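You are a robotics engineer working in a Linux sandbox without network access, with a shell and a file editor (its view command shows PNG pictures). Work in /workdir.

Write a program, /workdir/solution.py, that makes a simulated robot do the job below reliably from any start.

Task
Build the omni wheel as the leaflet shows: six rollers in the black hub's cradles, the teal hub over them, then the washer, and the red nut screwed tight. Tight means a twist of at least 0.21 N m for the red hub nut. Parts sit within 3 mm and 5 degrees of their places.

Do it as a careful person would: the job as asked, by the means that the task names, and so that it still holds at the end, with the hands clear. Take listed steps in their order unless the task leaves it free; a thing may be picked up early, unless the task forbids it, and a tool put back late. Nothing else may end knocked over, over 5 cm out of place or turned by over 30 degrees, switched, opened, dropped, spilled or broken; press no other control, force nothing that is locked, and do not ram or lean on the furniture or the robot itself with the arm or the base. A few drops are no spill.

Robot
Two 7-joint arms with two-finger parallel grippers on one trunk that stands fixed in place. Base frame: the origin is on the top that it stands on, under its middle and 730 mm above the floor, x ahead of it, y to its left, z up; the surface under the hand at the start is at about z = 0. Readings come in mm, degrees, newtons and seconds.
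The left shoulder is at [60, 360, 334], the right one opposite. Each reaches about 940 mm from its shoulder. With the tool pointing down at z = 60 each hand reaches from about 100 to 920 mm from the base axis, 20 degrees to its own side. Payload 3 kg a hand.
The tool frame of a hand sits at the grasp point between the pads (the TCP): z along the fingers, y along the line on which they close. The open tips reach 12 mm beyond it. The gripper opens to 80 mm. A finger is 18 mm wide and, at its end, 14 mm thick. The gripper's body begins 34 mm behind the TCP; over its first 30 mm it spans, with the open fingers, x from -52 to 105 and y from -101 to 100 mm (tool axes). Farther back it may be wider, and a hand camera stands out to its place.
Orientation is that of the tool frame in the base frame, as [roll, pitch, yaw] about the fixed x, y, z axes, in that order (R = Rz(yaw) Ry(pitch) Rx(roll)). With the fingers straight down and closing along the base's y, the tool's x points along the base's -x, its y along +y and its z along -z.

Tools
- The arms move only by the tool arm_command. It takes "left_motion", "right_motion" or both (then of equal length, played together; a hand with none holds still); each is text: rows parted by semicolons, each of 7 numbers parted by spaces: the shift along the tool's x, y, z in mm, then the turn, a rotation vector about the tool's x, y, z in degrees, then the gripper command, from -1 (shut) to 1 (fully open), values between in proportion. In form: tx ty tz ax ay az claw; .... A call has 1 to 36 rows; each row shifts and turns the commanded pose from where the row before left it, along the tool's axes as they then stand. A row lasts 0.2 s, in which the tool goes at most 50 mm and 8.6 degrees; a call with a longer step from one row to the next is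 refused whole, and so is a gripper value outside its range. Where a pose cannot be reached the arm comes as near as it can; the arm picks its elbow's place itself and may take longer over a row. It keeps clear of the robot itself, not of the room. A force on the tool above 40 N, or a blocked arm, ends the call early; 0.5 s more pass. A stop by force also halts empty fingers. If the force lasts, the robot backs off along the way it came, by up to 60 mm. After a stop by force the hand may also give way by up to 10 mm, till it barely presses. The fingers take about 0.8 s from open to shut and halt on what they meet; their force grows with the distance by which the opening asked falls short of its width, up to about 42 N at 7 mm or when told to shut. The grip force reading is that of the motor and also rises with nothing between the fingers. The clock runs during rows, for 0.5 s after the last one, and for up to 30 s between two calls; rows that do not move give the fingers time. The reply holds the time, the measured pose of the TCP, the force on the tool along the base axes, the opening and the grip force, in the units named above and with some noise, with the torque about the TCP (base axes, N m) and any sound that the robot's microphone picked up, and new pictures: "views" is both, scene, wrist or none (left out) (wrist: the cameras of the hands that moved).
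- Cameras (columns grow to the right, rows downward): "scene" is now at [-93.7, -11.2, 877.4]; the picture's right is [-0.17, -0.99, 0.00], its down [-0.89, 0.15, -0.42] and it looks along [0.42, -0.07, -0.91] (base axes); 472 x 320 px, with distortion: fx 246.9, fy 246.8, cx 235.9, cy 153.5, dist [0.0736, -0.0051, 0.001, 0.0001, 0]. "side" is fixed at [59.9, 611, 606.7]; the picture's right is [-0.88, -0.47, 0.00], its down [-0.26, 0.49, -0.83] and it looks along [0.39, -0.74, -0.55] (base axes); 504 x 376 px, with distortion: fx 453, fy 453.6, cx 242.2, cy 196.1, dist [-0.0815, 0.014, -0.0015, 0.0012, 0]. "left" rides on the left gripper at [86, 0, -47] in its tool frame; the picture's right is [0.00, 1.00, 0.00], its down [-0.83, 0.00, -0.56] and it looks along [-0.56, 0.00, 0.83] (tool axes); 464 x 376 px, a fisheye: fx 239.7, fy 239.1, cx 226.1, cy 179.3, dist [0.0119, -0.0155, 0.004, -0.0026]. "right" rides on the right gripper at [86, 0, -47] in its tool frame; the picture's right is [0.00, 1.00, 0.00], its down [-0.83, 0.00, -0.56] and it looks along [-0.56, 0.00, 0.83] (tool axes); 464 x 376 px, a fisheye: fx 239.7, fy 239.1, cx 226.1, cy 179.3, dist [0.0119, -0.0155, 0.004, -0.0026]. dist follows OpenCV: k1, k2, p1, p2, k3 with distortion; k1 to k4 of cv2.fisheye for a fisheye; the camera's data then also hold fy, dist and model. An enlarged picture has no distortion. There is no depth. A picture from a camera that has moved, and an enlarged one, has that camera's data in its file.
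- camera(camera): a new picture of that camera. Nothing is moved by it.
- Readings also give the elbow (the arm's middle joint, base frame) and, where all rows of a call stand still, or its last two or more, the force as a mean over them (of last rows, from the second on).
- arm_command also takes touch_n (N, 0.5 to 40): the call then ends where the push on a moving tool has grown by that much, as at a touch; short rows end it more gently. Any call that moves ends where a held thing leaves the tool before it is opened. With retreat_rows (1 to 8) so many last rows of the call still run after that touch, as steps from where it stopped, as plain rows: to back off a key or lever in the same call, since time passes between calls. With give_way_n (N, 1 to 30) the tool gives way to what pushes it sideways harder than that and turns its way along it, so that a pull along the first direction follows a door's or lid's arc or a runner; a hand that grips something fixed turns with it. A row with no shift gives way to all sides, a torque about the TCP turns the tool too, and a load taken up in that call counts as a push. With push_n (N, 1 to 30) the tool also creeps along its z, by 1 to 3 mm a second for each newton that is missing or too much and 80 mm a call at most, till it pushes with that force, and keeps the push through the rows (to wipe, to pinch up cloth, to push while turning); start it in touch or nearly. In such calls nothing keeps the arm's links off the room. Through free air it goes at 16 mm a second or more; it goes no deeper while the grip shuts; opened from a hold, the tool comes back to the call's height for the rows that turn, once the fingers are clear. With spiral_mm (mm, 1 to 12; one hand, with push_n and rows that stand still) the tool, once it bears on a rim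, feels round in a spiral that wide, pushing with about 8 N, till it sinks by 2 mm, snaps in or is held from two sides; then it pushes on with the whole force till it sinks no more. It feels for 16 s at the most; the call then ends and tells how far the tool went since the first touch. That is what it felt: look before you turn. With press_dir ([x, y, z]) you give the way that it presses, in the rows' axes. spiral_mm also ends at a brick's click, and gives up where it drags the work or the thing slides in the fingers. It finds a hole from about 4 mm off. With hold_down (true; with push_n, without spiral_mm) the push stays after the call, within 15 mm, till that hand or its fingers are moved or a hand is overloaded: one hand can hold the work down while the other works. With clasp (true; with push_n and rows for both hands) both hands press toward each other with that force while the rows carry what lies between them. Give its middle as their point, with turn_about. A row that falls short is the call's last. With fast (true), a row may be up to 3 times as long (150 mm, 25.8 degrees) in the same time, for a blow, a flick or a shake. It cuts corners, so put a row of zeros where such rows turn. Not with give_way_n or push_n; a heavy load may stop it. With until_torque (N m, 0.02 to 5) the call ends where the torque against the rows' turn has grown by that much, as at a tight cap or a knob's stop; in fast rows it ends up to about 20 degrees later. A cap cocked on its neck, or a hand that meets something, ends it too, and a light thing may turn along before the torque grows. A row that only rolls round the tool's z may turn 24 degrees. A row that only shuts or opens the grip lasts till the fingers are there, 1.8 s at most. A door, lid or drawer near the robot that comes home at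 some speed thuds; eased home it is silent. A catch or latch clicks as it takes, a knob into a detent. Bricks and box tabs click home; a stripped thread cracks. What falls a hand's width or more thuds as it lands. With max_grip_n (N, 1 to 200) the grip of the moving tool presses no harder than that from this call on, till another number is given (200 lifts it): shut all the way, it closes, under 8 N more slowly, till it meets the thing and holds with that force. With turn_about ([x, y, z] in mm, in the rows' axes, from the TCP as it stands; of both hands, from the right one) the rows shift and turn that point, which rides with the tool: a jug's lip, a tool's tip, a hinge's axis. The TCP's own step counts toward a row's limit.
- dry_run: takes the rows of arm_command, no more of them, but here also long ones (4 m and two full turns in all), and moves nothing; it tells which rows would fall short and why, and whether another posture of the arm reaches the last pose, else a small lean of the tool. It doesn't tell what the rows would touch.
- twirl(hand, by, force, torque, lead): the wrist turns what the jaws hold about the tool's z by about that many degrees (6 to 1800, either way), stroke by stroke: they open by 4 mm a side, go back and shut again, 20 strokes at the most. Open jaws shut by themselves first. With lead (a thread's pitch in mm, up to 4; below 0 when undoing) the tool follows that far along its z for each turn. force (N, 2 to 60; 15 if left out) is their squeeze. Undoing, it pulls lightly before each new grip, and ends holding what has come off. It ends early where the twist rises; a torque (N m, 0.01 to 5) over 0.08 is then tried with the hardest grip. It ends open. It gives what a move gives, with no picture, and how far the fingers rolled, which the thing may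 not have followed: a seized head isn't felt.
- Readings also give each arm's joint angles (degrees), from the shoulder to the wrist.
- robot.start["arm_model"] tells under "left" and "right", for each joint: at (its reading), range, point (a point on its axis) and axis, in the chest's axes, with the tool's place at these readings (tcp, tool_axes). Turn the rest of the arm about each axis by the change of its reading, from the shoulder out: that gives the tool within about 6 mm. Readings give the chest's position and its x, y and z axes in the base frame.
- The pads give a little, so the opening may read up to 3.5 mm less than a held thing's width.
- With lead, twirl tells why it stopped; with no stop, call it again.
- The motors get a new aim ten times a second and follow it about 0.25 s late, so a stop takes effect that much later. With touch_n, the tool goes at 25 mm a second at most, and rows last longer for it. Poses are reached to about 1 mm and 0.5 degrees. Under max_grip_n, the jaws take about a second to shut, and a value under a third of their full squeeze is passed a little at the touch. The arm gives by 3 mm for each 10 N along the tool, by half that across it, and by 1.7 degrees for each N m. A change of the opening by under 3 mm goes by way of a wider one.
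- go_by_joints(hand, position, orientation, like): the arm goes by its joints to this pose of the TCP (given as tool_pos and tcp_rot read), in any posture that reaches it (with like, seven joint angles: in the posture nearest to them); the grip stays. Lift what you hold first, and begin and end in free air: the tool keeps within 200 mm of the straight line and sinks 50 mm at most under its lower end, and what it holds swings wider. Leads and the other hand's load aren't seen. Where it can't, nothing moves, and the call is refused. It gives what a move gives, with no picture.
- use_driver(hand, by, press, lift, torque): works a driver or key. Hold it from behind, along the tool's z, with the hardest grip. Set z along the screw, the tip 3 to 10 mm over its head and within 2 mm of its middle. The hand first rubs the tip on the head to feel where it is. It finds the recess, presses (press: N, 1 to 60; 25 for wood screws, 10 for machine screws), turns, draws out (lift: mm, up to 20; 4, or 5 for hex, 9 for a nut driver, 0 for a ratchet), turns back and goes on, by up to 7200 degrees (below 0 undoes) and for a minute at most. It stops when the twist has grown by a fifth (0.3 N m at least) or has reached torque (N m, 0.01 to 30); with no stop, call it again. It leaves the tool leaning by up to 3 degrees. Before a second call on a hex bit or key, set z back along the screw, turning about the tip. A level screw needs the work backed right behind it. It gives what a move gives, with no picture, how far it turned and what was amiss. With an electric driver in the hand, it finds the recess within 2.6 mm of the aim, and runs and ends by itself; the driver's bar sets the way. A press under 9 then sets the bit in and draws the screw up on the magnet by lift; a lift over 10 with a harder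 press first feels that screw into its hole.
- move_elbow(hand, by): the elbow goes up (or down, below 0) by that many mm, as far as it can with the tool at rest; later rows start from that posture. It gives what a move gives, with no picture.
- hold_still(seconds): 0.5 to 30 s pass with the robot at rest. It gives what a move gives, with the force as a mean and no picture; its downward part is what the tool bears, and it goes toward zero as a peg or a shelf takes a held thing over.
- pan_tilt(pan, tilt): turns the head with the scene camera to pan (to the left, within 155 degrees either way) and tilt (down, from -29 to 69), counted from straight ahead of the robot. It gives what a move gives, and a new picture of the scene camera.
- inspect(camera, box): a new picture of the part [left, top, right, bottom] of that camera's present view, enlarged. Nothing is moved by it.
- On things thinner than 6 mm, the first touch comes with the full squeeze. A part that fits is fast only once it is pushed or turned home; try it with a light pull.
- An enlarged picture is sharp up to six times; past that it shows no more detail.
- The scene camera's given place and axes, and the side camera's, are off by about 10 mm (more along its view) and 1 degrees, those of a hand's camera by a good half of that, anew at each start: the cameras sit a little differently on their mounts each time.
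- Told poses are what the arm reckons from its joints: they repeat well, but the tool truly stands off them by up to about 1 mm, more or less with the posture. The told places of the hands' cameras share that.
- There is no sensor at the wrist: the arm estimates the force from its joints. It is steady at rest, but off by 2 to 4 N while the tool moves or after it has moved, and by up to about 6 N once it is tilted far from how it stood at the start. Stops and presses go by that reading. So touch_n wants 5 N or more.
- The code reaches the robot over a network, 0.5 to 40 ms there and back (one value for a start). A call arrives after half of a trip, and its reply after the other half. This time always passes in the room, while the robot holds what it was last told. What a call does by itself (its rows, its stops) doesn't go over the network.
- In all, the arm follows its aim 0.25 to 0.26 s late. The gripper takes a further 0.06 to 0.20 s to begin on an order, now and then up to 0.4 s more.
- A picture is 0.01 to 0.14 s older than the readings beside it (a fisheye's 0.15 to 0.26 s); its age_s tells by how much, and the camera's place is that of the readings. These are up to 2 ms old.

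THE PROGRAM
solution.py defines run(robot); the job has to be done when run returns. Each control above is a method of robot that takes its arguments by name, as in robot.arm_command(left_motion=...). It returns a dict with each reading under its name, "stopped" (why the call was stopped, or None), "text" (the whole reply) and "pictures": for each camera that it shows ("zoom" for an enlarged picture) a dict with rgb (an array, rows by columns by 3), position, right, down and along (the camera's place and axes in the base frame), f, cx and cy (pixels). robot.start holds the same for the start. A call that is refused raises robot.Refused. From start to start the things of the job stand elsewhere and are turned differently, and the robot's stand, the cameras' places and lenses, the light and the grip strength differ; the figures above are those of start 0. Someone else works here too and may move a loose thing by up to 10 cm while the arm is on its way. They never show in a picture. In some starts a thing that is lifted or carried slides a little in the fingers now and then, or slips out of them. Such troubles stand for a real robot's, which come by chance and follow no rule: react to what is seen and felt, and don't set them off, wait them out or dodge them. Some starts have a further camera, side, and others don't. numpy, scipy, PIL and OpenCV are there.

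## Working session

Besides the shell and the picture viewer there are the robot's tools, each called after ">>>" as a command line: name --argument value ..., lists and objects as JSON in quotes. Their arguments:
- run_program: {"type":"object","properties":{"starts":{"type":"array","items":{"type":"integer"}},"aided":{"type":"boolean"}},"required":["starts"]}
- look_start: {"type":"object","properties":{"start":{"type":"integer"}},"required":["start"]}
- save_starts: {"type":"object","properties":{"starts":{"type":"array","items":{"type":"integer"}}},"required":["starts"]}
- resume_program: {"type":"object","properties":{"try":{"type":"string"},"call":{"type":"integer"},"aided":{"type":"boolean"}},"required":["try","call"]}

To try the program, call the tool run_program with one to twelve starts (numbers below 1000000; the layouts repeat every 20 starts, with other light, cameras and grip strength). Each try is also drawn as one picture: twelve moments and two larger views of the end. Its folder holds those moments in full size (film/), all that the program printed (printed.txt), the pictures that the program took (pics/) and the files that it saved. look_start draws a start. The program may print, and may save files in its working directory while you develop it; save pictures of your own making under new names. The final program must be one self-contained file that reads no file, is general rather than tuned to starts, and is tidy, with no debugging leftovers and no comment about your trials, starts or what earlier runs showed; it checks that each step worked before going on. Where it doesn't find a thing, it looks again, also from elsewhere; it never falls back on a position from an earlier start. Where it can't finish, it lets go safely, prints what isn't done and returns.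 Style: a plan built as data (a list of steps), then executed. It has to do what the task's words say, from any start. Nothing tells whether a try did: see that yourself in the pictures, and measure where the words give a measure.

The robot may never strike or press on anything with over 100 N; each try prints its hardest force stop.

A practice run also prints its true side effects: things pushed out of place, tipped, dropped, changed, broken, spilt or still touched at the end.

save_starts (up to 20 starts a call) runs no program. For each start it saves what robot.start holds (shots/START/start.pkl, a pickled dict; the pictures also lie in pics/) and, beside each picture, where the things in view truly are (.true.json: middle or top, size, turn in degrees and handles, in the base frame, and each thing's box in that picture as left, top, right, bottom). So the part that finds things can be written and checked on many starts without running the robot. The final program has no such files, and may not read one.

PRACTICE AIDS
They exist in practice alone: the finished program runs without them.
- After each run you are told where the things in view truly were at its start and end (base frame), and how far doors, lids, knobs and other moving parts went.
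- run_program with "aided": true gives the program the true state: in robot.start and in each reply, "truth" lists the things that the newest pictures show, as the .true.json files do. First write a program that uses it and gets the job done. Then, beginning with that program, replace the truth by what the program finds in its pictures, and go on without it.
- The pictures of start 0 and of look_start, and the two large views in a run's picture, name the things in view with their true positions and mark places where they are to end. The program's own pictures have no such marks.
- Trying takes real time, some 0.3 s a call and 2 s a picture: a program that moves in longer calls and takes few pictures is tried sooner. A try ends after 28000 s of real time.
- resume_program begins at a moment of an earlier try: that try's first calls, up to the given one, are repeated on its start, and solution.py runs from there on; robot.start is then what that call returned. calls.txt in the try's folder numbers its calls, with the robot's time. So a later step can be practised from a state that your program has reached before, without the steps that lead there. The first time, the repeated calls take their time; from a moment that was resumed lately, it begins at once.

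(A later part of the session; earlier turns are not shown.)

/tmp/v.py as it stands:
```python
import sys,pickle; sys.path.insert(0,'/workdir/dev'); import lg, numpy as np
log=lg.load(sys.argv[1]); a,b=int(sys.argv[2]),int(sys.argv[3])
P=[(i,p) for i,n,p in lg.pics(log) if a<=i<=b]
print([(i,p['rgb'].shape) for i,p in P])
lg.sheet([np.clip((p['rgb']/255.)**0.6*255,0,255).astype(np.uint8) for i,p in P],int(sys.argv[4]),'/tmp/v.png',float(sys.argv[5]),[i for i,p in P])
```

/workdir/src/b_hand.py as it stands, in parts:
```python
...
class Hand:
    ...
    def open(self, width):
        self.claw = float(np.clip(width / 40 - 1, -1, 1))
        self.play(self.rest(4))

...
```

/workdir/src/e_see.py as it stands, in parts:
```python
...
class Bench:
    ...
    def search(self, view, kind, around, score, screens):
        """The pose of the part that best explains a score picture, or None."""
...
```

>>> run_program --starts '[1060,1065,1066,1068,1071,1077]' --aided true

```text
start 1060: the program ran to its end; ended at 953 s after 517 calls; force stops 0; side effects: none; picture: runs/047_start1060/film.png
truly, at the start (base frame, mm): orange roller middle [452.0, -11.0, 10.0], turned 75.0 degrees; orange roller middle [234.0, 137.0, 18.0], turned -9.0 degrees; orange roller middle [325.0, 146.0, 18.0], turned -109.0 degrees; orange roller middle [340.0, -165.0, 18.0], turned -143.0 degrees; orange roller middle [446.0, 65.0, 10.0], turned -102.0 degrees; orange roller middle [248.0, 185.0, 18.0], turned -130.0 degrees; teal upper hub middle [238.0, -215.0, 16.0], turned -8.0 degrees; steel hub washer middle [368.0, -315.0, 19.0], turned -90.0 degrees; red hub nut middle [426.0, -98.0, 12.0], turned -119.0 degrees; leaflet middle [586.0, -72.0, 133.0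], turned -92.0 degrees; black lower hub middle [328.0, -70.0, 31.0], turned -90.0 degrees; orange club t-shirt middle [586.0, -500.0, 39.0], its own corners (two of the hem, then the upper outer ends) [[667.0, -505.0, 6.0], [591.0, -523.0, 5.0], [570.0, -402.0, 5.0], [647.0, -573.0, 7.0]], the middle of its top edge [494.0, -447.0, 6.0], 17% lying open; omni wheel kit board middle [320.0, -70.0, 12.0], turned -90.0 degrees; gray shirt tote middle [595.0, -490.0, 43.0], turned 90.0 degrees
truly, at the end (base frame, mm): orange roller middle [364.0, -93.0, 19.0], turned 59.0 degrees; orange roller middle [365.0, -51.0, 19.0], turned -60.0 degrees; orange roller middle [293.0, -50.0, 19.0], turned -121.0 degrees; orange roller middle [327.0, -113.0, 19.0], turned 179.0 degrees; orange roller middle [292.0, -92.0, 19.0], turned 119.0 degrees; orange roller middle [328.0, -30.0, 19.0], turned 179.0 degrees; teal upper hub middle [328.0, -72.0, 29.0], turned -31.0 degrees; steel hub washer middle [329.0, -72.0, 38.0], turned -91.0 degrees; red hub nut middle [328.0, -72.0, 46.0], turned -18.0 degrees
lowered 11 picks 13 cpu 178 {'the fingers met something on the way to the roller': 2, 'the fingers did not close on the roller': 1, 'the nut is not seen well in the fingers': 1, 'The wheel is built and its nut is tight.': 1}

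start 1065: the program ran to its end; ended at 902 s after 571 calls; force stops 0; side effects: none; picture: runs/047_start1065/film.png
truly, at the start (base frame, mm): orange roller middle [413.0, 10.0, 18.0], turned 173.0 degrees; orange roller middle [197.0, 138.0, 10.0], turned 146.0 degrees; orange roller middle [431.0, 79.0, 13.0], turned 176.0 degrees; orange roller middle [257.0, 372.0, 10.0], turned -135.0 degrees; orange roller middle [244.0, 213.0, 18.0], turned 56.0 degrees; orange roller middle [238.0, 83.0, 18.0], turned -171.0 degrees; teal upper hub middle [272.0, -133.0, 19.0], turned 91.0 degrees; steel hub washer middle [368.0, -215.0, 19.0], turned -90.0 degrees; red hub nut middle [451.0, -164.0, 7.0], turned 116.0 degrees; leaflet middle [590.0, 33.0, 133.0], turned -92.0 degrees; orange club t-shirt middle [586.0, -400.0, 39.0], its own corners (two of the hem, then the upper outer ends) [[667.0, -405.0, 6.0], [591.0, -423.0, 5.0], [570.0, -302.0, 5.0], [647.0, -473.0, 7.0]], the middle of its top edge [494.0, -347.0, 6.0], 17% lying open; gray shirt tote middle [595.0, -390.0, 43.0], turned 90.0 degrees; black lower hub middle [328.0, 30.0, 31.0], turned -90.0 degrees; omni wheel kit board middle [320.0, 30.0, 12.0], turned -90.0 degrees
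truly, at the end (base frame, mm): orange roller middle [329.0, 72.0, 19.0], turned 179.0 degrees; orange roller middle [365.0, 50.0, 19.0], turned 119.0 degrees; orange roller middle [365.0, 8.0, 19.0], turned 60.0 degrees; orange roller middle [292.0, 9.0, 19.0], turned -61.0 degrees; orange roller middle [292.0, 51.0, 19.0], turned 60.0 degrees; orange roller middle [328.0, -12.0, 19.0], turned 180.0 degrees; teal upper hub middle [328.0, 30.0, 29.0], turned 90.0 degrees; steel hub washer middle [329.0, 30.0, 38.0], turned 155.0 degrees; red hub nut middle [328.0, 30.0, 46.0], turned 34.0 degrees
lowered 21 picks 14 cpu 79 {'the roller will not go into its place': 2, 'the washer is not seen well in the fingers': 3, 'The wheel is built and its nut is tight.': 1}

start 1066: the program ran to its end; ended at 677 s after 425 calls; force stops 0; side effects: none; picture: runs/047_start1066/film.png
truly, at the start (base frame, mm): orange roller middle [451.0, -41.0, 10.0], turned -35.0 degrees; orange roller middle [440.0, 113.0, 10.0], turned 144.0 degrees; orange roller middle [375.0, 189.0, 18.0], turned -37.0 degrees; orange roller middle [444.0, 356.0, 10.0], turned 52.0 degrees; orange roller middle [440.0, 171.0, 10.0], turned -146.0 degrees; orange roller middle [223.0, 14.0, 18.0], turned 54.0 degrees; teal upper hub middle [192.0, -100.0, 13.0], turned 103.0 degrees; steel hub washer middle [368.0, -165.0, 19.0], turned -90.0 degrees; red hub nut middle [453.0, 50.0, 7.0], turned 46.0 degrees; orange club t-shirt middle [586.0, -350.0, 39.0], its own corners (two of the hem, then the upper outer ends) [[667.0, -355.0, 6.0], [591.0, -373.0, 5.0], [570.0, -252.0, 5.0], [647.0, -423.0, 7.0]], the middle of its top edge [494.0, -297.0, 6.0], 17% lying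 open; leaflet middle [601.0, 127.0, 133.0], turned -92.0 degrees; gray shirt tote middle [595.0, -340.0, 43.0], turned 90.0 degrees; black lower hub middle [328.0, 80.0, 31.0], turned -90.0 degrees; omni wheel kit board middle [320.0, 80.0, 12.0], turned -90.0 degrees
truly, at the end (base frame, mm): orange roller middle [364.0, 101.0, 19.0], turned -60.0 degrees; orange roller middle [292.0, 59.0, 19.0], turned 120.0 degrees; orange roller middle [328.0, 122.0, 19.0], turned -1.0 degrees; orange roller middle [292.0, 102.0, 19.0], turned 60.0 degrees; orange roller middle [328.0, 39.0, 19.0], turned 180.0 degrees; orange roller middle [364.0, 59.0, 19.0], turned 60.0 degrees; teal upper hub middle [328.0, 81.0, 29.0], turned 90.0 degrees; steel hub washer middle [328.0, 80.0, 38.0], turned -87.0 degrees; red hub nut middle [328.0, 80.0, 46.0], turned 14.0 degrees
lowered 11 picks 10 cpu 72 {'the fingers did not close on the roller': 1, 'The wheel is built and its nut is tight.': 1}

start 1068: the program ran to its end; ended at 717 s after 431 calls; force stops 0; side effects: none; picture: runs/047_start1068/film.png
truly, at the start (base frame, mm): orange roller middle [345.0, 174.0, 18.0], turned 140.0 degrees; orange roller middle [225.0, 265.0, 18.0], turned 83.0 degrees; orange roller middle [439.0, 126.0, 10.0], turned 55.0 degrees; orange roller middle [293.0, 346.0, 10.0], turned -9.0 degrees; orange roller middle [231.0, 140.0, 18.0], turned 79.0 degrees; orange roller middle [443.0, 94.0, 10.0], turned 156.0 degrees; teal upper hub middle [387.0, -121.0, 18.0], turned 64.0 degrees; steel hub washer middle [368.0, -215.0, 19.0], turned -90.0 degrees; red hub nut middle [245.0, -170.0, 15.0], turned 142.0 degrees; leaflet middle [604.0, 80.0, 133.0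], turned -86.0 degrees; orange club t-shirt middle [586.0, -400.0, 39.0], its own corners (two of the hem, then the upper outer ends) [[667.0, -405.0, 6.0], [591.0, -423.0, 5.0], [570.0, -302.0, 5.0], [647.0, -473.0, 7.0]], the middle of its top edge [494.0, -347.0, 6.0], 17% lying open; gray shirt tote middle [595.0, -390.0, 43.0], turned 90.0 degrees; black lower hub middle [328.0, 30.0, 31.0], turned -90.0 degrees; omni wheel kit board middle [320.0, 30.0, 12.0], turned -90.0 degrees
truly, at the end (base frame, mm): orange roller middle [364.0, 51.0, 19.0], turned 119.0 degrees; orange roller middle [291.0, 10.0, 19.0], turned 119.0 degrees; orange roller middle [364.0, 9.0, 19.0], turned 59.0 degrees; orange roller middle [328.0, 72.0, 19.0], turned 0.0 degrees; orange roller middle [291.0, 51.0, 19.0], turned 59.0 degrees; orange roller middle [327.0, -12.0, 19.0], turned 179.0 degrees; teal upper hub middle [328.0, 30.0, 29.0], turned 90.0 degrees; steel hub washer middle [327.0, 30.0, 38.0], turned -90.0 degrees; red hub nut middle [328.0, 30.0, 46.0], turned 121.0 degrees
lowered 11 picks 10 cpu 82 {'the roller is not where it was': 1, 'The wheel is built and its nut is tight.': 1}

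start 1071: the program ran to its end; ended at 684 s after 422 calls; force stops 0; side effects: none; picture: runs/047_start1071/film.png
truly, at the start (base frame, mm): orange roller middle [239.0, 177.0, 18.0], turned -31.0 degrees; orange roller middle [451.0, -39.0, 10.0], turned -84.0 degrees; orange roller middle [409.0, -9.0, 18.0], turned 81.0 degrees; orange roller middle [395.0, 179.0, 18.0], turned -89.0 degrees; orange roller middle [202.0, 26.0, 10.0], turned 103.0 degrees; orange roller middle [201.0, -47.0, 10.0], turned 111.0 degrees; teal upper hub middle [400.0, -220.0, 16.0], turned -121.0 degrees; steel hub washer middle [368.0, -315.0, 19.0], turned -90.0 degrees; red hub nut middle [245.0, -120.0, 15.0], turned 93.0 degrees; leaflet middle [613.0, -100.0, 133.0], turned -89.0 degrees; orange club t-shirt middle [586.0, -500.0, 39.0], its own corners (two of the hem, then the upper outer ends) [[667.0, -505.0, 6.0], [591.0, -523.0, 5.0], [570.0, -402.0, 5.0], [647.0, -573.0, 7.0]], the middle of its top edge [494.0, -447.0, 6.0], 17% lying open; gray shirt tote middle [595.0, -490.0, 43.0], turned 90.0 degrees; black lower hub middle [328.0, -70.0, 31.0], turned -90.0 degrees; omni wheel kit board middle [320.0, -70.0, 12.0], turned -90.0 degrees
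truly, at the end (base frame, mm): orange roller middle [364.0, -49.0, 19.0], turned -62.0 degrees; orange roller middle [328.0, -28.0, 19.0], turned -1.0 degrees; orange roller middle [292.0, -48.0, 19.0], turned 59.0 degrees; orange roller middle [364.0, -91.0, 19.0], turned -121.0 degrees; orange roller middle [291.0, -90.0, 19.0], turned 118.0 degrees; orange roller middle [327.0, -112.0, 19.0], turned 0.0 degrees; teal upper hub middle [327.0, -70.0, 29.0], turned -91.0 degrees; steel hub washer middle [327.0, -69.0, 38.0], turned -90.0 degrees; red hub nut middle [328.0, -70.0, 46.0], turned 65.0 degrees
lowered 9 picks 9 cpu 67 {'the nut cannot be taken this way': 2, 'The wheel is built and its nut is tight.': 1}

start 1077: the program ran to its end; ended at 691 s after 448 calls; force stops 0; side effects: none; picture: runs/047_start1077/film.png
truly, at the start (base frame, mm): orange roller middle [288.0, 173.0, 18.0], turned 103.0 degrees; orange roller middle [229.0, 228.0, 18.0], turned -5.0 degrees; orange roller middle [241.0, 122.0, 18.0], turned 86.0 degrees; orange roller middle [455.0, 259.0, 10.0], turned 17.0 degrees; orange roller middle [260.0, 389.0, 10.0], turned -4.0 degrees; orange roller middle [429.0, 384.0, 10.0], turned 19.0 degrees; teal upper hub middle [269.0, -76.0, 16.0], turned -175.0 degrees; steel hub washer middle [368.0, -165.0, 19.0], turned -90.0 degrees; red hub nut middle [446.0, 80.0, 7.0], turned 143.0 degrees; leaflet middle [601.0, 61.0, 133.0], turned -88.0 degrees; black lower hub middle [328.0, 80.0, 31.0], turned -90.0 degrees; omni wheel kit board middle [320.0, 80.0, 12.0], turned -90.0 degrees
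truly, at the end (base frame, mm): orange roller middle [364.0, 59.0, 19.0], turned 59.0 degrees; orange roller middle [328.0, 122.0, 19.0], turned -1.0 degrees; orange roller middle [292.0, 101.0, 19.0], turned 60.0 degrees; orange roller middle [328.0, 38.0, 19.0], turned -1.0 degrees; orange roller middle [292.0, 59.0, 19.0], turned -61.0 degrees; orange roller middle [364.0, 101.0, 19.0], turned 119.0 degrees; teal upper hub middle [328.0, 80.0, 29.0], turned -150.0 degrees; steel hub washer middle [328.0, 80.0, 38.0], turned -90.0 degrees; red hub nut middle [328.0, 80.0, 46.0], turned 102.0 degrees
lowered 11 picks 9 cpu 52 {'The wheel is built and its nut is tight.': 1}
```

```bash
cd /workdir && cut -c1-235 runs/047_start1065/debug.txt | grep -v -E 'take |ring off|seen ' | head -150
```

```text
left mount [0.92 2.89 2.17] [-0.07 -0.05  0.3 ] hub [327.96  29.33   8.  ] 0.1 yaw -0.07551147030800359
[41] survey t=50 cpu=12: 8 parts, 0 seated
plan left roller [237.07  82.11  18.18] cost 1.9 lean [4.] grip 0.0 30.0
   [45] close roller [237.7  82.3  18. ] yaw 9.2 tilt 4.1 share 1.00 | err [-0.3 -0.7 -0. ] true yaw -171.0 tilt 4 z [7.0, 29.0]
   gripped 18.4 16.4
   [50] held roller [238.3  78.   57.1] yaw 9.1 tilt 4.3 share 0.94 | err [ 0.3 -0.   0.1] true yaw -171.0 tilt 5 z [46.0, 69.0] in hand [ 0.07 -0.81  8.49] axis [-57.2   0.3  -4. ]
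   hub [328.55  29.37   8.06] play [ 0.12 -0.16] -0.52 0.77
   [54] held roller [328.5 -12.2  44.7] yaw -0.1 tilt 0.5 share 0.80 | err [ 0.5 -0.2 -0.3] true yaw -180.0 tilt 8 z [34.0, 56.0] in hand [-0.12 -1.    8.52] axis [-57.1   0.5  -4.6]
   lowered [-0.3   0.04] [ 0.5  -0.45 -0.51] [0.1, 2.0, 4.8] lean [10.13] feeler 0.0 0 0
   [59] seated roller [328.7 -12.5  18.9] yaw -0.6 tilt 0.5 share 0.88 | err [-0.3 -0.5 -0.1] true yaw 180.0 tilt 0 z [9.0, 29.0]
[66] survey t=91 cpu=16: 8 parts, 1 seated
plan left roller [411.94   9.02  18.11] cost 0.0 lean [0.] grip 0.0 30.0
   [70] close roller [412.9   9.1  17.9] yaw 173.3 tilt 4.0 share 1.00 | err [-0.1 -0.9 -0.1] true yaw 173.0 tilt 4 z [7.0, 29.0]
   gripped 18.5 15.0
   [75] held roller [412.2   7.4  57.8] yaw 173.7 tilt 4.8 share 0.96 | err [ 0.2 -0.6 -0.2] true yaw 174.0 tilt 4 z [47.0, 69.0] in hand [-0.27  1.31  8.46] axis [-57.1   0.3  -5.2]
   hub [328.12  29.06   7.84] play [0.   0.68] -0.04 0.74
   [79] held roller [328.5  71.5  45.3] yaw 179.9 tilt 0.4 share 0.98 | err [ 0.5 -0.5 -0.7] true yaw -180.0 tilt 5 z [35.0, 56.0] in hand [-0.82  1.17  9.04] axis [-57.    0.2  -5.4]
   [81] arm_command stopped: stopped in row 11 (left hand): touch
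   lowered [ 0.09 -0.24] [ 0.29  0.26 -0.37] [0.5, 0.5, -0.1] lean [7.62] feeler 0.0 0 0
   [84] seated roller [328.4  70.9  19.4] yaw 180.0 tilt -0.1 share 0.86 | err [ 0.4 -1.1  0.4] true yaw -180.0 tilt 0 z [9.0, 29.0]
[90] survey t=130 cpu=19: 8 parts, 2 seated
plan left roller [430.09  77.66  13.23] cost 2.4 lean [14.25] grip 1.0 30.0
   [94] close roller [430.8  77.9  13.3] yaw 175.9 tilt 24.8 share 1.00 | err [-0.2 -1.1  0.3] true yaw 176.0 tilt 39 z [-7.0, 33.0]
   gripped 18.4 16.3
   [99] held roller [441.2  75.8  52.3] yaw 175.4 tilt 24.5 share 1.00 | err [ 0.2 -1.2  0.3] true yaw 175.0 tilt 42 z [32.0, 72.0] in hand [ 0.43 -1.01  8.92] axis [56.5  0.4 -9.5]
   hub [328.63  29.05   8.25] play [0.28 0.  ] -0.12 0.78
   [103] held roller [365.7   6.2  44.8] yaw 59.8 tilt -0.8 share 0.81 | err [ 0.7 -1.8 -0.2] true yaw 60.0 tilt 43 z [31.0, 59.0] in hand [-0.26  1.09  9.33] axis [56.6  0.5 -8.7]
   [105] arm_command stopped: stopped in row 11 (left hand): touch
   lowered [0.14 0.45] [-0.01 -0.1  -0.29] [0.9, -0.3, 1.4] lean [11.85] feeler 0.0 0 0
   [108] seated roller [365.1   8.6  19.3] yaw 59.9 tilt -0.0 share 0.85 | err [ 0.1 -0.4  0.3] true yaw 60.0 tilt 30 z [6.0, 32.0]
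[115] survey t=166 cpu=22: 8 parts, 3 seated
plan right roller [196.9  137.1   10.07] cost 1.1 lean [0.] grip 0.0 25.0
right mount [-0.53 -0.54 -1.11] [ 0.05 -0.18  0.43] hub [327.5  30.3   8. ] 0.13 yaw -0.18030868204552275
   [145] close roller [197.  138.1   9.8] yaw 146.5 tilt -3.8 share 1.00 | err [ 0.   0.1 -0.2] true yaw 146.0 tilt 4 z [-1.0, 21.0]
   gripped 18.5 14.5
   [151] held roller [193.  134.7  49. ] yaw 146.5 tilt -3.7 share 1.00 | err [-1.   0.7 -0. ] true yaw 146.0 tilt 4 z [38.0, 60.0] in hand [-0.89 -0.22  8.74] axis [-57.2   0.3   3.9]
   hub [327.7   30.65   8.45] play [0.52 0.  ] 0.52 0.71
   [155] held roller [364.1  50.6  46. ] yaw 119.3 tilt 0.1 share 0.98 | err [-0.9  0.6 -0. ] true yaw 120.0 tilt 16 z [34.0, 58.0] in hand [-1.28 -0.15  8.59] axis [-57.2   0.    3.3]
   lowered [ 0.45 -0.4 ] [-0.19  0.09 -0.67] [0.5, -1.8, 5.4] lean [9.53] feeler 0.0 0 0
   [160] seated roller [364.6  51.2  19.3] yaw 120.7 tilt 0.0 share 0.81 | err [-0.4  0.2  0.3] true yaw 121.0 tilt 20 z [7.0, 31.0]
[167] survey t=243 cpu=29: 8 parts, 4 seated
plan right roller [243.49 211.84  18.06] cost 0.7 lean [0.] grip 0.0 25.0
   [172] close roller [243.4 213.2  18.1] yaw 56.0 tilt 4.4 share 1.00 | err [-0.6  0.2  0.1] true yaw 56.0 tilt 4 z [7.0, 29.0]
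   gripped 18.4 15.3
   [177] held roller [243.2 212.4  57.8] yaw 56.2 tilt 3.8 share 0.90 | err [-0.8  0.4 -0.2] true yaw 56.0 tilt 4 z [47.0, 69.0] in hand [-0.63 -0.47  8.98] axis [57.2 -0.  -4. ]
   hub [327.42  30.43   8.59] play [0.12 0.12] 0.36 0.65
   [181] held roller [291.2  51.6  44.3] yaw 59.5 tilt -1.0 share 0.91 | err [-0.8 -0.4 -0.7] true yaw 60.0 tilt 7 z [34.0, 56.0] in hand [-0.89 -0.56  9.18] axis [57.2  0.1 -3. ]
   [183] arm_command stopped: stopped in row 8 (right hand): touch
   lowered [0.31 0.21] [ 0.24 -0.29  4.9 ] [0.6, -0.1, -1.2] lean [8.47] feeler 0.0 0 0
   hub [327.38  30.25   8.51] play [-0.12  0.68] -0.4 0.64
   [186] held roller [291.2  52.   46.2] yaw 62.2 tilt 13.3 share 0.96 | err [-0.8 -1.  -0.8] true yaw 62.0 tilt 16 z [31.0, 62.0] in hand [-1.21 -0.46  8.82] axis [ 55.    0.3 -16.1]
   [188] arm_command stopped: stopped in row 8 (right hand): touch
   lowered [ 0.57 -0.12] [0.78 0.12 4.77] [0.9, -0.4, -1.0] lean [17.86] feeler 0.7 0 0
   hub [327.37  30.45   8.22] play [-0.12  0.68] 0.24 0.72
   [191] held roller [291.2  53.1  46.3] yaw 64.2 tilt 11.9 share 0.89 | err [-0.8  0.1  0.3] true yaw 60.0 tilt 18 z [30.0, 62.0] in hand [-0.98 -0.27  7.93] axis [ 50.1  -2.7 -27.7]
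six rollers in the cradles: the roller will not go into its place
   [194] held roller [377.2 -78.   53.6] yaw 28.2 tilt 1.8 share 0.98 | err [-0.8 -0.   0.6] true yaw 26.0 tilt 5 z [42.0, 65.0] in hand [-1.07 -0.17  7.74] axis [ 49.3  -1.  -29.2]
[205] survey t=301 cpu=33: 8 parts, 4 seated
plan right roller [256.39 370.69  10.04] cost 0.4 lean [4.] grip 0.0 30.0
   [209] close roller [256.1 372.3  10. ] yaw 45.3 tilt -3.6 share 1.00 | err [-0.9  0.3  0. ] true yaw -135.0 tilt 4 z [-1.0, 21.0]
   gripped 18.4 14.8
   [214] held roller [257.6 370.6  50.1] yaw 45.6 tilt -4.1 share 0.89 | err [-1.4  0.6  0.1] true yaw -134.0 tilt 5 z [38.0, 61.0] in hand [-0.48 -0.67  7.9 ] axis [57.2  0.1  4. ]
   hub [327.74  30.4    8.53] play [0.   0.68] -0.28 0.6
   [218] held roller [289.7  51.6  44.3] yaw 59.8 tilt -0.7 share 0.93 | err [-0.3  0.6 -0.7] true yaw -120.0 tilt 8 z [34.0, 56.0] in hand [-0.1  -0.21  8.39] axis [57.1  0.1  4.7]
   [220] arm_command stopped: stopped in row 8 (right hand): touch
   lowered [-0.04  0.28] [0.73 0.16 5.17] [2.2, -1.1, 0.0] lean [9.84] feeler 0.0 0 0
   hub [327.24  30.57   8.36] play [-0.24  0.8 ] 0.12 0.61
   [223] held roller [291.3  53.4  45.1] yaw 62.1 tilt 13.7 share 0.90 | err [-0.7 -0.6 -0.9] true yaw -118.0 tilt 17 z [30.0, 62.0] in hand [-0.81 -0.74  8.41] axis [56.6 -0.  -9.2]
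   [225] arm_command stopped: stopped in row 9 (right hand): touch
   lowered [ 0.52 -0.22] [0.87 0.57 5.  ] [1.6, -1.2, -0.1] lean [14.99] feeler 0.7 0 0
   hub [327.6   30.27   8.31] play [0.12 0.64] 0.36 0.71
   [228] held roller [290.1  51.6  46.1] yaw 61.3 tilt 13.6 share 1.00 | err [-0.9 -1.4  0.1] true yaw -119.0 tilt 19 z [30.0, 63.0] in hand [-1.31 -0.36  8.14] axis [ 52.7   1.3 -22.5]
   [230] arm_command stopped: stopped in row 8 (right hand): touch
   lowered [-0.12 -0.55] [0.02 0.22 6.23] [1.9, -0.3, -1.0] lean [26.31] feeler 1.4 0 0
   hub [327.47  30.13   8.49] play [0.  0.8] 0.28 0.7
   [233] held roller [289.9  48.5  45.6] yaw 70.7 tilt 3.0 share 0.76 | err [-2.1 -3.5  0.6] true yaw -118.0 tilt 16 z [30.0, 60.0] in hand [-4.36  0.23  8.26] axis [ 49.8  -8.5 -27.1]
six rollers in the cradles: the roller will not go into its place
   [236] held roller [ 379.8 -130.7   52. ] yaw 53.9 tilt 1.3 share 1.00 | err [-0.2  0.3  1. ] true yaw -130.0 tilt 7 z [39.0, 63.0] in hand [-0.49 -0.31  6.89] axis [ 49.7  -2.7 -28.3]
   [238] arm_command stopped: stopped in row 8 (right hand): touch
[248] survey t=370 cpu=38: 8 parts, 4 seated
plan right roller [377.03 -77.7   17.98] cost 0.5 lean [0.] grip 0.0 30.0
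   [252] close roller [378.4 -77.4  18.1] yaw 27.2 tilt 4.1 share 1.00 | err [-0.6  0.6  0.1] true yaw 27.0 tilt 4 z [7.0, 29.0]
   gripped 18.4 17.1
   [257] held roller [377.9 -77.8  57.7] yaw 26.9 tilt 3.9 share 0.92 | err [-0.1  0.2 -0.3] true yaw 27.0 tilt 4 z [47.0, 69.0] in hand [-0.43 -0.44  8.18] axis [57.2  0.1 -4.1]
   hub [327.64  30.29   8.57] play [0.24 0.92] 0.24 0.63
   [261] held roller [290.2  50.5  44.4] yaw 59.8 tilt -0.9 share 0.89 | err [-0.8 -0.5 -0.6] true yaw 60.0 tilt 6 z [34.0, 56.0] in hand [-0.52 -0.22  8.76] axis [57.2  0.1 -2.9]
   [263] arm_command stopped: stopped in row 7 (right hand): touch
   lowered [-0.34  0.51] [0.08 0.18 6.76] [1.4, -1.3, 0.2] lean [7.95] feeler 0.0 0 0
   hub [327.47  30.32   8.57] play [0.12 0.8 ] 0.16 0.64
   [266] held roller [290.9  52.3  45.8] yaw 61.4 tilt 10.9 share 0.88 | err [-1.1 -0.7 -0.2] true yaw 62.0 tilt 14 z [32.0, 61.0] in hand [-0.83 -0.2   8.49] axis [ 55.6   0.  -13.6]
   [268] arm_command stopped: stopped in row 11 (right hand): touch
   lowered [-0.65  0.37] [ 0.51 -0.23 -1.1 ] [2.7, -1.8, 0.5] lean [14.63] feeler 0.7 0 0
   [271] seated roller [291.1  52.2  19. ] yaw -119.6 tilt -0.3 share 0.76 | err [0.1 0.2 0. ] true yaw 60.0 tilt 0 z [9.0, 29.0]
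[279] survey t=417 cpu=42: 8 parts, 5 seated
plan right roller [ 376.96 -134.02   17.98] cost 0.9 lean [0.] grip 0.0 30.0
   [283] close roller [ 379.  -133.6   17.9] yaw 55.8 tilt -4.2 share 1.00 | err [-1.   0.4 -0.1] true yaw -124.0 tilt 4 z [7.0, 29.0]
   gripped 18.4 17.6
   [288] held roller [ 380.  -133.3   57. ] yaw 55.8 tilt -4.0 share 0.92 | err [-0.   0.7 -0. ] true yaw -124.0 tilt 4 z [46.0, 68.0] in hand [-1.3  -0.19  9.03] axis [-57.1  -0.1   4.2]
   hub [327.77  30.38   8.45] play [-0.12  0.16] 0.8 0.63
   [292] held roller [290.8   9.9  45.2] yaw 119.7 tilt 0.5 share 0.96 | err [-0.2  0.9  0.2] true yaw -60.0 tilt 9 z [34.0, 56.0] in hand [-0.88  0.04  8.6 ] axis [-57.2  -0.    3.9]
   [294] arm_command stopped: stopped in row 9 (right hand): touch
   lowered [ 0.62 -0.18] [-1.42  0.1   4.53] [-0.2, 0.1, 0.8] lean [9.85] feeler 0.0 0 0
   hub [327.66  30.75   8.46] play [ 0.12 -0.12] 0.56 0.64
   [297] held roller [292.1   8.5  45.8] yaw 119.3 tilt -15.8 share 0.94 | err [-0.9  1.5 -0.2] true yaw -61.0 tilt 19 z [30.0, 62.0] in hand [-1.38 -0.26  8.77] axis [-54.    1.1  19.2]
   [299] arm_command stopped: stopped in row 11 (right hand): touch
   lowered [0.18 0.16] [-0.19  0.72 -0.38] [-0.4, -1.9, 0.4] lean [22.08] feeler -0.7 0 0
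   [302] seated roller [292.1   9.7  19.2] yaw -59.7 tilt 0.1 share 0.73 | err [0.1 0.7 0.2] true yaw -60.0 tilt 8 z [8.0, 30.0]
[308] survey t=459 cpu=44: 8 parts, 6 seated
plan right teal hub [ 270.49 -133.94   18.96] cost 3.1 lean [6.93] grip 1.0 42.0
   [312] close teal hub [ 271.1 -132.5   18.8] yaw 60.8 tilt 3.8 share 0.83 | err [-0.9  0.5 -0.2] true yaw 91.0 tilt 4 z [8.0, 30.0]
   gripped 30.8 14.4
   [317] held teal hub [ 273.7 -128.7   58.6] yaw 60.8 tilt 3.6 share 0.96 | err [-0.3  0.3 -0.4] true yaw 91.0 tilt 4 z [47.0, 70.0] in hand [ 0.29 -0.66 14.22] axis [-10.1   1.1 -56.4]
   hub [327.41  30.35   7.96] play [-0.12  0.52] 0.68 0.64
   [321] held teal hub [327.4  30.8  75.3] yaw 60.2 tilt 0.6 share 0.92 | err [-0.6  0.8  0.3] true yaw 90.0 tilt 1 z [67.0, 83.0] in hand [ 0.25 -0.47 14.18] axis [-10.2   1.  -56.4]
   [323] arm_command stopped: stopped in row 21 (right hand): touch
   lowered [ 0.32 -0.13] [-0.18 -0.23  0.04] [2.1, -2.5, 0.2] lean [10.35] feeler 0.0 0 0
   [326] seated teal hub [327.2  30.7  30. ] yaw 0.4 tilt 0.1 share 0.65 | err [-0.8  0.7 -0. ] true yaw 91.0 tilt 0 z [22.0, 37.0]
[332] survey t=500 cpu=46: 8 parts, 7 seated
   [333] find washer [ 366.6 -214.2   18.7] yaw -0.2 tilt 0.7 share 0.99 | err [-1.4  0.8 -0.3] true yaw -90.0 tilt 0 z [17.0, 20.0]
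plan right washer [ 366.64 -214.17   18.74] cost 1.5 lean [0.] grip 0.0 38.0
   [337] close washer [ 367.5 -214.5   18.4] yaw -0.2 tilt 0.5 share 0.89 | err [-0.5  0.5 -0.6] true yaw -90.0 tilt 0 z [17.0, 20.0]
   gripped 27.0 15.8
   [342] held washer [ 366.6 -214.3   58.6] yaw -0.2 tilt 1.9 share 0.86 | err [-0.4  0.7 -0.4] true yaw -90.0 tilt 2 z [57.0, 61.0] in hand [-0.82 -0.1   8.15] axis [  0.3   1.9 -57.3]
   hub [327.54  30.2    7.88] play [0. 0.] 0.0 0.0
   [346] held washer [327.   30.3  73. ] yaw -0.3 tilt 0.7 share 0.83 | err [-1.   0.3 -1. ] true yaw -90.0 tilt 1 z [72.0, 75.0] in hand [-1.32 -0.31  8.48] axis [  0.3   2.6 -57.2]
   [348] arm_command stopped: stopped in row 9 (right hand): touch
   lowered [ 0.26 -0.43] [ 0.27  0.77 13.63] [0.9, -0.4, -0.9] lean [2.57] feeler 0.0 0 0
   hub [327.55  30.46   7.76] play [0. 0.] 0.0 0.0
   [351] held washer [324.5  29.7  71.4] yaw 0.5 tilt 3.0 share 0.63 | err [-3.5 -0.3 -3.6] true yaw -87.0 tilt 10 z [71.0, 80.0] in hand [-4.3  -0.5  11.24] axis [  2.6   1.2 -57.2]
   [351] held washer [327.   30.6  74.9] yaw 0.1 tilt 10.0 share 0.93 | err [-1.   0.6 -0.1] true yaw -87.0 tilt 10 z [71.0, 80.0] in hand [-1.69 -0.46  7.66] axis [  9.8   1.7 -56.4]
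   [353] arm_command stopped: stopped in row 8 (right hand): touch
   lowered [-0.13 -0.26] [ 0.28  0.94 14.29] [0.3, -2.3, -0.2] lean [10.04] feeler 0.0 0 0
   hub [327.59  30.5    7.77] play [0. 0.] 0.0 0.0
   [356] held washer [325.3  30.   70.9] yaw 0.2 tilt 3.9 share 0.68 | err [-2.7  0.  -3.1] true yaw -86.0 tilt 7 z [71.0, 78.0] in hand [-3.97 -0.38  9.94] axis [ 13.1   0.6 -55.8]
   [356] held washer [327.5  31.1  73.2] yaw 0.3 tilt 1.4 share 0.65 | err [-0.5  1.1 -0.8] true yaw -86.0 tilt 7 z [71.0, 78.0] in hand [-1.2  -0.71  8.11] axis [ 10.7   2.6 -56.2]
   [359] held washer [247.2 -64.   44.2] yaw -120.0 tilt 3.6 share 0.67 | err [0.2 0.  0.2] true yaw 153.0 tilt 7 z [41.0, 48.0] in hand [-0.28 -0.16  7.2 ] axis [ 12.8   2.6 -55.8]
   [359] held washer [247.1 -62.8  42.7] yaw -120.0 tilt 2.8 share 0.68 | err [ 0.1  1.2 -1.3] true yaw 153.0 tilt 7 z [41.0, 48.0] in hand [-1.62  0.14  8.44] axis [ 12.2   0.5 -56. ]
   [361] arm_command stopped: stopped in row 7 (right hand): touch
[369] survey t=558 cpu=54: 9 parts, 7 seated
plan right washer [247.3  -63.25   9.5 ] cost 8.3 lean [0.] grip 2.0 38.0
   [373] close washer [247.  -62.9   9.4] yaw -120.2 tilt 0.4 share 1.05 | err [-1.   0.1 -0.6] true yaw 153.0 tilt 0 z [8.0, 11.0]
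   gripped 26.8 16.6
   [378] held washer [246.7 -63.1  48.5] yaw 0.0 tilt 0.5 share 1.02 | err [-0.3  0.9  0.5] true yaw 153.0 tilt 0 z [47.0, 50.0] in hand [-0.08 -0.51 10.28] axis [ -0.4   0.2 -57.3]
   hub [327.5   30.37   8.1 ] play [0. 0.] 0.0 0.0
   [382] held washer [327.2  30.7  74.2] yaw 0.0 tilt 0.3 share 0.90 | err [-0.8 -0.3 -0.8] true yaw 153.0 tilt 0 z [73.0, 76.0] in hand [-0.78 -0.39 10.88] axis [  0.3  -0.2 -57.3]
   [384] arm_command stopped: stopped in row 10 (right hand): touch
   lowered [-0.03 -0.3 ] [ 0.28 -0.   12.82] [1.8, -1.2, -0.9] lean [0.33] feeler 0.0 0 0
   hub [327.32  30.3    8.01] play [0. 0.] 0.0 0.0
   [387] held washer [328.5  32.1  71.7] yaw 1.0 tilt 0.5 share 0.47 | err [ 0.5  1.1 -3.3] true yaw 154.0 tilt 21 z [66.0, 83.0] in hand [ 0.75 -0.88 12.62] axis [  0.8  -0.4 -57.3]
   [387] held washer [327.4  31.5  70.8] yaw 1.0 tilt 1.5 share 0.47 | err [-0.6  0.5 -4.2] true yaw 154.0 tilt 21 z [66.0, 83.0] in hand [-0.45 -0.96 13.48] axis [  1.7   0.1 -57.3]
```

```bash
cd /workdir && cut -c1-235 runs/047_start1065/debug.txt | grep -v -E 'take |ring off|seen nut' | sed -n '150,215p'; python3 /tmp/v.py 047_start1065 345 387 5 0.62; grep -h -A1 -E 'held washer' runs/0[34]*/debug.txt | grep lowered | wc -l
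```

```text
[369] survey t=558 cpu=54: 9 parts, 7 seated
plan right washer [247.3  -63.25   9.5 ] cost 8.3 lean [0.] grip 2.0 38.0
   [373] close washer [247.  -62.9   9.4] yaw -120.2 tilt 0.4 share 1.05 | err [-1.   0.1 -0.6] true yaw 153.0 tilt 0 z [8.0, 11.0]
   gripped 26.8 16.6
   [378] held washer [246.7 -63.1  48.5] yaw 0.0 tilt 0.5 share 1.02 | err [-0.3  0.9  0.5] true yaw 153.0 tilt 0 z [47.0, 50.0] in hand [-0.08 -0.51 10.28] axis [ -0.4   0.2 -57.3]
   hub [327.5   30.37   8.1 ] play [0. 0.] 0.0 0.0
   [382] held washer [327.2  30.7  74.2] yaw 0.0 tilt 0.3 share 0.90 | err [-0.8 -0.3 -0.8] true yaw 153.0 tilt 0 z [73.0, 76.0] in hand [-0.78 -0.39 10.88] axis [  0.3  -0.2 -57.3]
   [384] arm_command stopped: stopped in row 10 (right hand): touch
   lowered [-0.03 -0.3 ] [ 0.28 -0.   12.82] [1.8, -1.2, -0.9] lean [0.33] feeler 0.0 0 0
   hub [327.32  30.3    8.01] play [0. 0.] 0.0 0.0
   [387] held washer [328.5  32.1  71.7] yaw 1.0 tilt 0.5 share 0.47 | err [ 0.5  1.1 -3.3] true yaw 154.0 tilt 21 z [66.0, 83.0] in hand [ 0.75 -0.88 12.62] axis [  0.8  -0.4 -57.3]
   [387] held washer [327.4  31.5  70.8] yaw 1.0 tilt 1.5 share 0.47 | err [-0.6  0.5 -4.2] true yaw 154.0 tilt 21 z [66.0, 83.0] in hand [-0.45 -0.96 13.48] axis [  1.7   0.1 -57.3]
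washer on the teal hub: the washer is not seen well in the fingers
   [390] held washer [248.5 -62.4  46.1] yaw -0.6 tilt 1.8 share 0.50 | err [1.5 1.6 0.1] true yaw 152.0 tilt 21 z [38.0, 54.0] in hand [ 1.57 -0.28  9.54] axis [  1.5  -1.3 -57.3]
   [390] held washer [245.6 -63.5  43.9] yaw -0.7 tilt 4.2 share 0.51 | err [-1.4  0.5 -2.1] true yaw 152.0 tilt 21 z [38.0, 54.0] in hand [-1.54 -0.71 11.66] axis [  3.9  -2.2 -57.1]
   seen washer [247.  -63.4   9.5] yaw -0.2 tilt 0.0 | err [ 0.   0.6 -0.5] true yaw 155.0 tilt 0 z [8.0, 11.0]
[401] survey t=610 cpu=63: 9 parts, 7 seated
plan right washer [247.03 -63.45   9.5 ] cost 8.3 lean [0.] grip 2.0 38.0
   [405] close washer [246.  -63.3   9.3] yaw -0.2 tilt 0.0 share 1.05 | err [-1.   0.7 -0.7] true yaw 155.0 tilt 0 z [8.0, 11.0]
   [407] arm_command stopped: stopped in row 11 (right hand): touch
   gripped 26.8 15.3
   [410] held washer [245.1 -63.   49.4] yaw 0.0 tilt 1.0 share 1.04 | err [-0.9 -0.  -0.6] true yaw 155.0 tilt 2 z [48.0, 52.0] in hand [-0.41 -0.27 10.7 ] axis [  0.5   0.9 -57.3]
   hub [327.53  30.29   8.37] play [0. 0.] 0.0 0.0
   [414] held washer [327.4  30.6  74.1] yaw 0.1 tilt 0.4 share 0.92 | err [-0.6  0.6  0.1] true yaw 155.0 tilt 1 z [72.0, 76.0] in hand [-0.36 -0.33 10.46] axis [  0.1   1.  -57.3]
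   [416] arm_command stopped: stopped in row 10 (right hand): touch
   lowered [-0.46  0.15] [ 0.63 -0.26 13.36] [0.0, -0.3, -0.6] lean [1.05] feeler 0.0 0 0
   hub [327.43  30.36   8.09] play [0. 0.] 0.0 0.0
   [419] held washer [327.1  30.2  72.5] yaw 0.6 tilt 3.6 share 0.50 | err [-0.9  0.2 -1.5] true yaw 154.0 tilt 19 z [66.0, 82.0] in hand [-0.85 -0.46 11.46] axis [  2.4  -1.8 -57.2]
   [419] held washer [325.6  30.1  69.1] yaw 0.6 tilt 1.2 share 0.54 | err [-2.4  0.1 -4.9] true yaw 154.0 tilt 19 z [66.0, 82.0] in hand [-2.27 -1.21 14.91] axis [  1.3   0.7 -57.3]
washer on the teal hub: the washer is not seen well in the fingers
   [422] held washer [246.3 -63.1  43.5] yaw -0.1 tilt 3.6 share 0.52 | err [-0.7 -0.1 -1.5] true yaw 154.0 tilt 19 z [38.0, 53.0] in hand [-0.9  -0.6  11.47] axis [  3.4  -0.8 -57.2]
   [422] held washer [246.6 -63.   43.6] yaw -0.0 tilt 0.1 share 0.53 | err [-0.4  0.  -1.4] true yaw 154.0 tilt 19 z [38.0, 53.0] in hand [-0.64 -0.58 11.34] axis [  0.2   1.  -57.3]
   [424] arm_command stopped: stopped in row 9 (right hand): touch
   seen washer [247.1 -63.4   9.5] yaw -0.2 tilt 0.0 | err [-0.9  0.6 -0.5] true yaw 156.0 tilt 0 z [8.0, 11.0]
[432] survey t=661 cpu=70: 9 parts, 7 seated
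plan right washer [247.14 -63.39   9.5 ] cost 8.3 lean [0.] grip 2.0 38.0
   [436] close washer [247.1 -64.4   9.1] yaw -0.2 tilt 0.3 share 1.05 | err [-0.9 -0.4 -0.9] true yaw 156.0 tilt 0 z [8.0, 11.0]
   gripped 26.8 15.1
   [441] held washer [246.3 -63.9  48.7] yaw -0.3 tilt 0.3 share 1.02 | err [-0.7  0.1 -0.3] true yaw 156.0 tilt 0 z [47.0, 50.0] in hand [-0.66 -0.22 10.75] axis [ -0.4  -0.  -57.3]
   hub [327.51  30.28   7.86] play [0. 0.] 0.0 0.0
   [445] held washer [327.9  30.3  73.9] yaw 0.1 tilt 0.6 share 0.89 | err [-0.1  0.3 -0.1] true yaw 157.0 tilt 0 z [72.0, 75.0] in hand [-0.12 -0.29 10.27] axis [ -0.7  -0.7 -57.3]
   [447] arm_command stopped: stopped in row 16 (right hand): touch
   lowered [0.09 0.52] [-0.12  0.32  0.58] [1.4, -1.7, -0.5] lean [1.] feeler 0.0 0 0
   [450] seated washer [327.2  31.2  39. ] yaw -0.2 tilt 0.3 share 0.98 | err [-0.8  0.2  0. ] true yaw 157.0 tilt 0 z [37.0, 40.0]
[456] survey t=702 cpu=75: 9 parts, 8 seated
plan right nut [ 449.01 -162.68    6.62] cost 1.7 lean [0.] grip 1.3 38.0
   [460] close nut [ 450.8 -163.6    6.6] yaw -111.9 tilt 0.3 share 0.93 | err [-0.2  0.4 -0.4] true yaw 116.0 tilt 0 z [0.0, 13.0]
   gripped 27.2 15.7
   [465] held nut [ 450.6 -164.1   47. ] yaw -111.8 tilt 1.1 share 0.97 | err [-0.4 -0.1 -0. ] true yaw 116.0 tilt 0 z [40.0, 53.0] in hand [-4.45  0.11  8.76] axis [ -1.3   0.1 -57.3]
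   hub [327.7   30.17   7.51] play [0. 0.] 0.0 0.0
   [469] held nut [327.5  30.5  84.8] yaw -106.2 tilt 0.1 share 0.98 | err [-0.5 -0.5 -0.2] true yaw 123.0 tilt 1 z [78.0, 92.0] in hand [-4.47 -0.13  8.83] axis [ -1.1   0.1 -57.3]
   [471] arm_command stopped: stopped in row 11 (right hand): touch
   lowered [ 0.6  -0.07] [0.   0.33 4.04] [0.6, -0.1, 0.5] lean [1.08] feeler 0.0 0 0
   hub [327.57  30.32   7.5 ] play [0. 0.] 0.0 0.0
   [474] held nut [327.6  30.1  83.9] yaw -103.6 tilt 0.8 share 0.97 | err [-0.4  0.1 -0.1] true yaw 125.0 tilt 1 z [77.0, 91.0] in hand [-4.31 -0.02  8.63] axis [ -1.2   1.  -57.3]
   [476] arm_command stopped: stopped in row 12 (right hand): touch
   lowered [0.05 0.11] [ 0.34 -0.19  0.17] [0.2, -0.6, 1.4] lean [1.59] feeler 0.0 0 0
   [479] seated nut [327.3  31.   54.4] yaw -0.7 tilt 1.3 share 0.92 | err [-0.7  1.   0.4] true yaw 124.0 tilt 0 z [47.0, 60.0]
   hub [327.53  30.29   7.81] play [0. 0.] 0.0 0.0
   [484] nut nut [327.5  30.7  54.2] yaw -2.9 tilt 1.1 share 0.97 | err [-0.5  0.7  0.2] true yaw 124.0 tilt 0 z [47.0, 60.0]
    felt True
    felt True
    felt True
   [563] nut nut [328.   30.3  46.7] yaw 1.3 tilt 1.2 share 0.84 | err [-0.   0.3  0.7] true yaw 34.0 tilt 0 z [40.0, 53.0]
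[569] survey t=898 cpu=78: 9 parts, 9 seated
The wheel is built and its nut is tight.
[(345, (464, 464, 3)), (346, (464, 464, 3)), (350, (464, 464, 3)), (351, (464, 464, 3)), (355, (464, 464, 3)), (356, (464, 464, 3)), (359, (464, 464, 3)), (368, (464, 464, 3)), (369, (376, 464, 3)), (373, (464, 464, 3)), (378, (464, 464, 3)), (381, (464, 464, 3)), (382, (464, 464, 3)), (386, (464, 464, 3)), (387, (464, 464, 3))]
2
```

View /tmp/v.png

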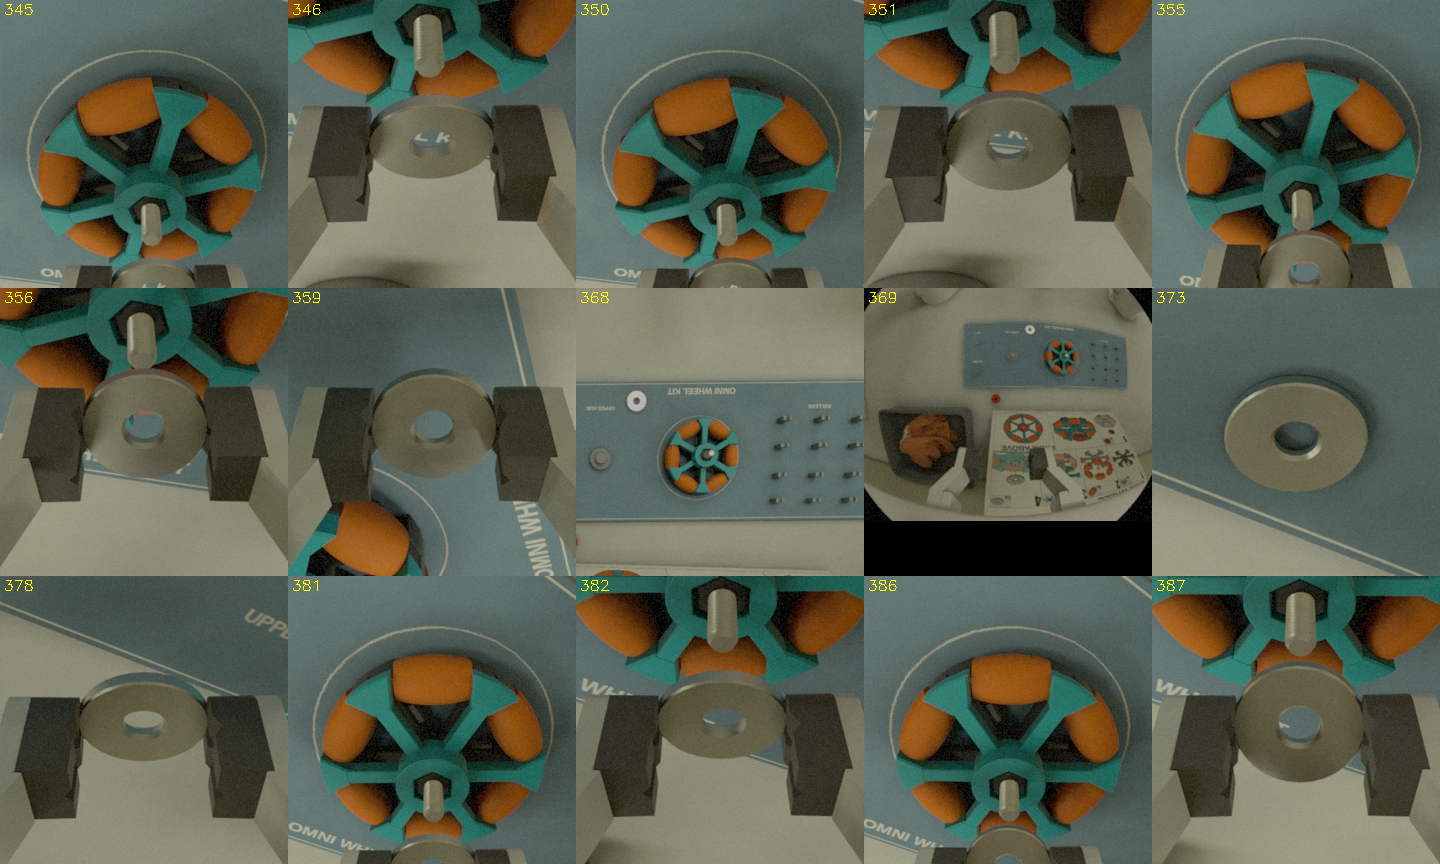

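```bash
cd /workdir && cat > /tmp/s.py <<'E'
import os,re,collections
for r in sorted(os.listdir('runs')):
    f=f'runs/{r}/debug.txt'
    if not os.path.exists(f): continue
    kind=None; out=collections.defaultdict(list); hand=''
    for l in open(f):
        m=re.search(r'held (roller|teal|washer|nut)',l)
        if m: kind=m.group(1)
        if l.startswith('plan'): hand=l.split()[1][0]
        if 'lowered' in l:
            z=float(re.findall(r'\[([^\]]*)\]',l)[1].split()[2]); out[kind].append(f'{hand}{z:.0f}' if z>1.5 else '.')
    print(r,' | '.join(k[0]+': '+' '.join(v) for k,v in out.items()))
E
python3 /tmp/s.py
```

```text
039_start1022 r: l6 . . l9 . . . . | t: . | w: r2 | n: .
039_start1027 r: . . . . . . | t: . | w: r14 r3 | n: .
039_start1029 r: . . . . . . | t: . | w: l3 | n: .
039_start1032 r: . . . r5 . . . | t: . | w: l4 | n: .
039_start1035 r: . . r6 . . . . | t: . | w: l2 | n: .
039_start1038 r: . . l4 . . . r2 r7 r2 r2 r2 r2 r2 r6 . | t: . | w: l3 | n: l4 l4 .
040_start1021 r: . . l6 l7 l7 . . . . | t: l10 . | w: . | n: l5 .
040_start1024 r: . . . . . . | t: . | w: l3 | n: l4 .
040_start1030 r: . . . . r10 . . | t: . | w: r2 | n: .
040_start1033 r: l6 l6 l8 l7 . r6 . . . . . | t: l10 l3 . | w: . | n: .
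040_start1034 r: . . . . . . | t: . | w: r2 | n: .
040_start1036 r: l5 . . . . . . | t: . | w: l14 l3 | n: .
040_start1039 r: . . r7 r9 . . . . | t: . | w: l2 | n: .
040_start1043 r: . . l6 l5 . . . . | t: . | w: l4 | n: .
042_start1040 r: . . r2 . . r7 . . | t: . | w: l2
042_start1045 r: . . r7 . . l8 l8 . . | t: l4 l10 .
042_start1046 r: . . . . r9 . . | t: . r11 r12 r12 r13 r13 r12 r13 l9 l12 l11 l12 l12 l12 l12 l11 l12 l13 l13 l13 l14 l13 l11 l13 l13 l14 l13 l13 l13 l12 l13 l12 l13 l13 l13 l13 | w: .
042_start1049 r: r5 . . . . . . | t: r3 . | w: . | n: .
042_start1051 r: . . . . . . | t: . | w: . | n: . l2 .
042_start1057 r: . . . . . | t: . | w: .
043_start1045 w: .
044_start1046 n: .
045_start1057 n: .
046_start1040 n: .
047_start1060 r: . . . . . l9 . | t: . | w: l14 l2 | n: .
047_start1065 r: . . . . r5 r5 r5 r5 r6 r7 . r5 . | t: . | w: r14 r14 r13 r13 . | n: r4 .
047_start1066 r: l2 l2 . . . . r8 . | t: . | w: l3 | n: .
047_start1068 r: l5 l3 l3 . . . . . | t: . | w: r3 | n: .
047_start1071 r: . . . . . . | t: . | w: l3 | n: .
047_start1077 r: . . . . . r6 . | t: r4 . | w: r2 | n: .
```

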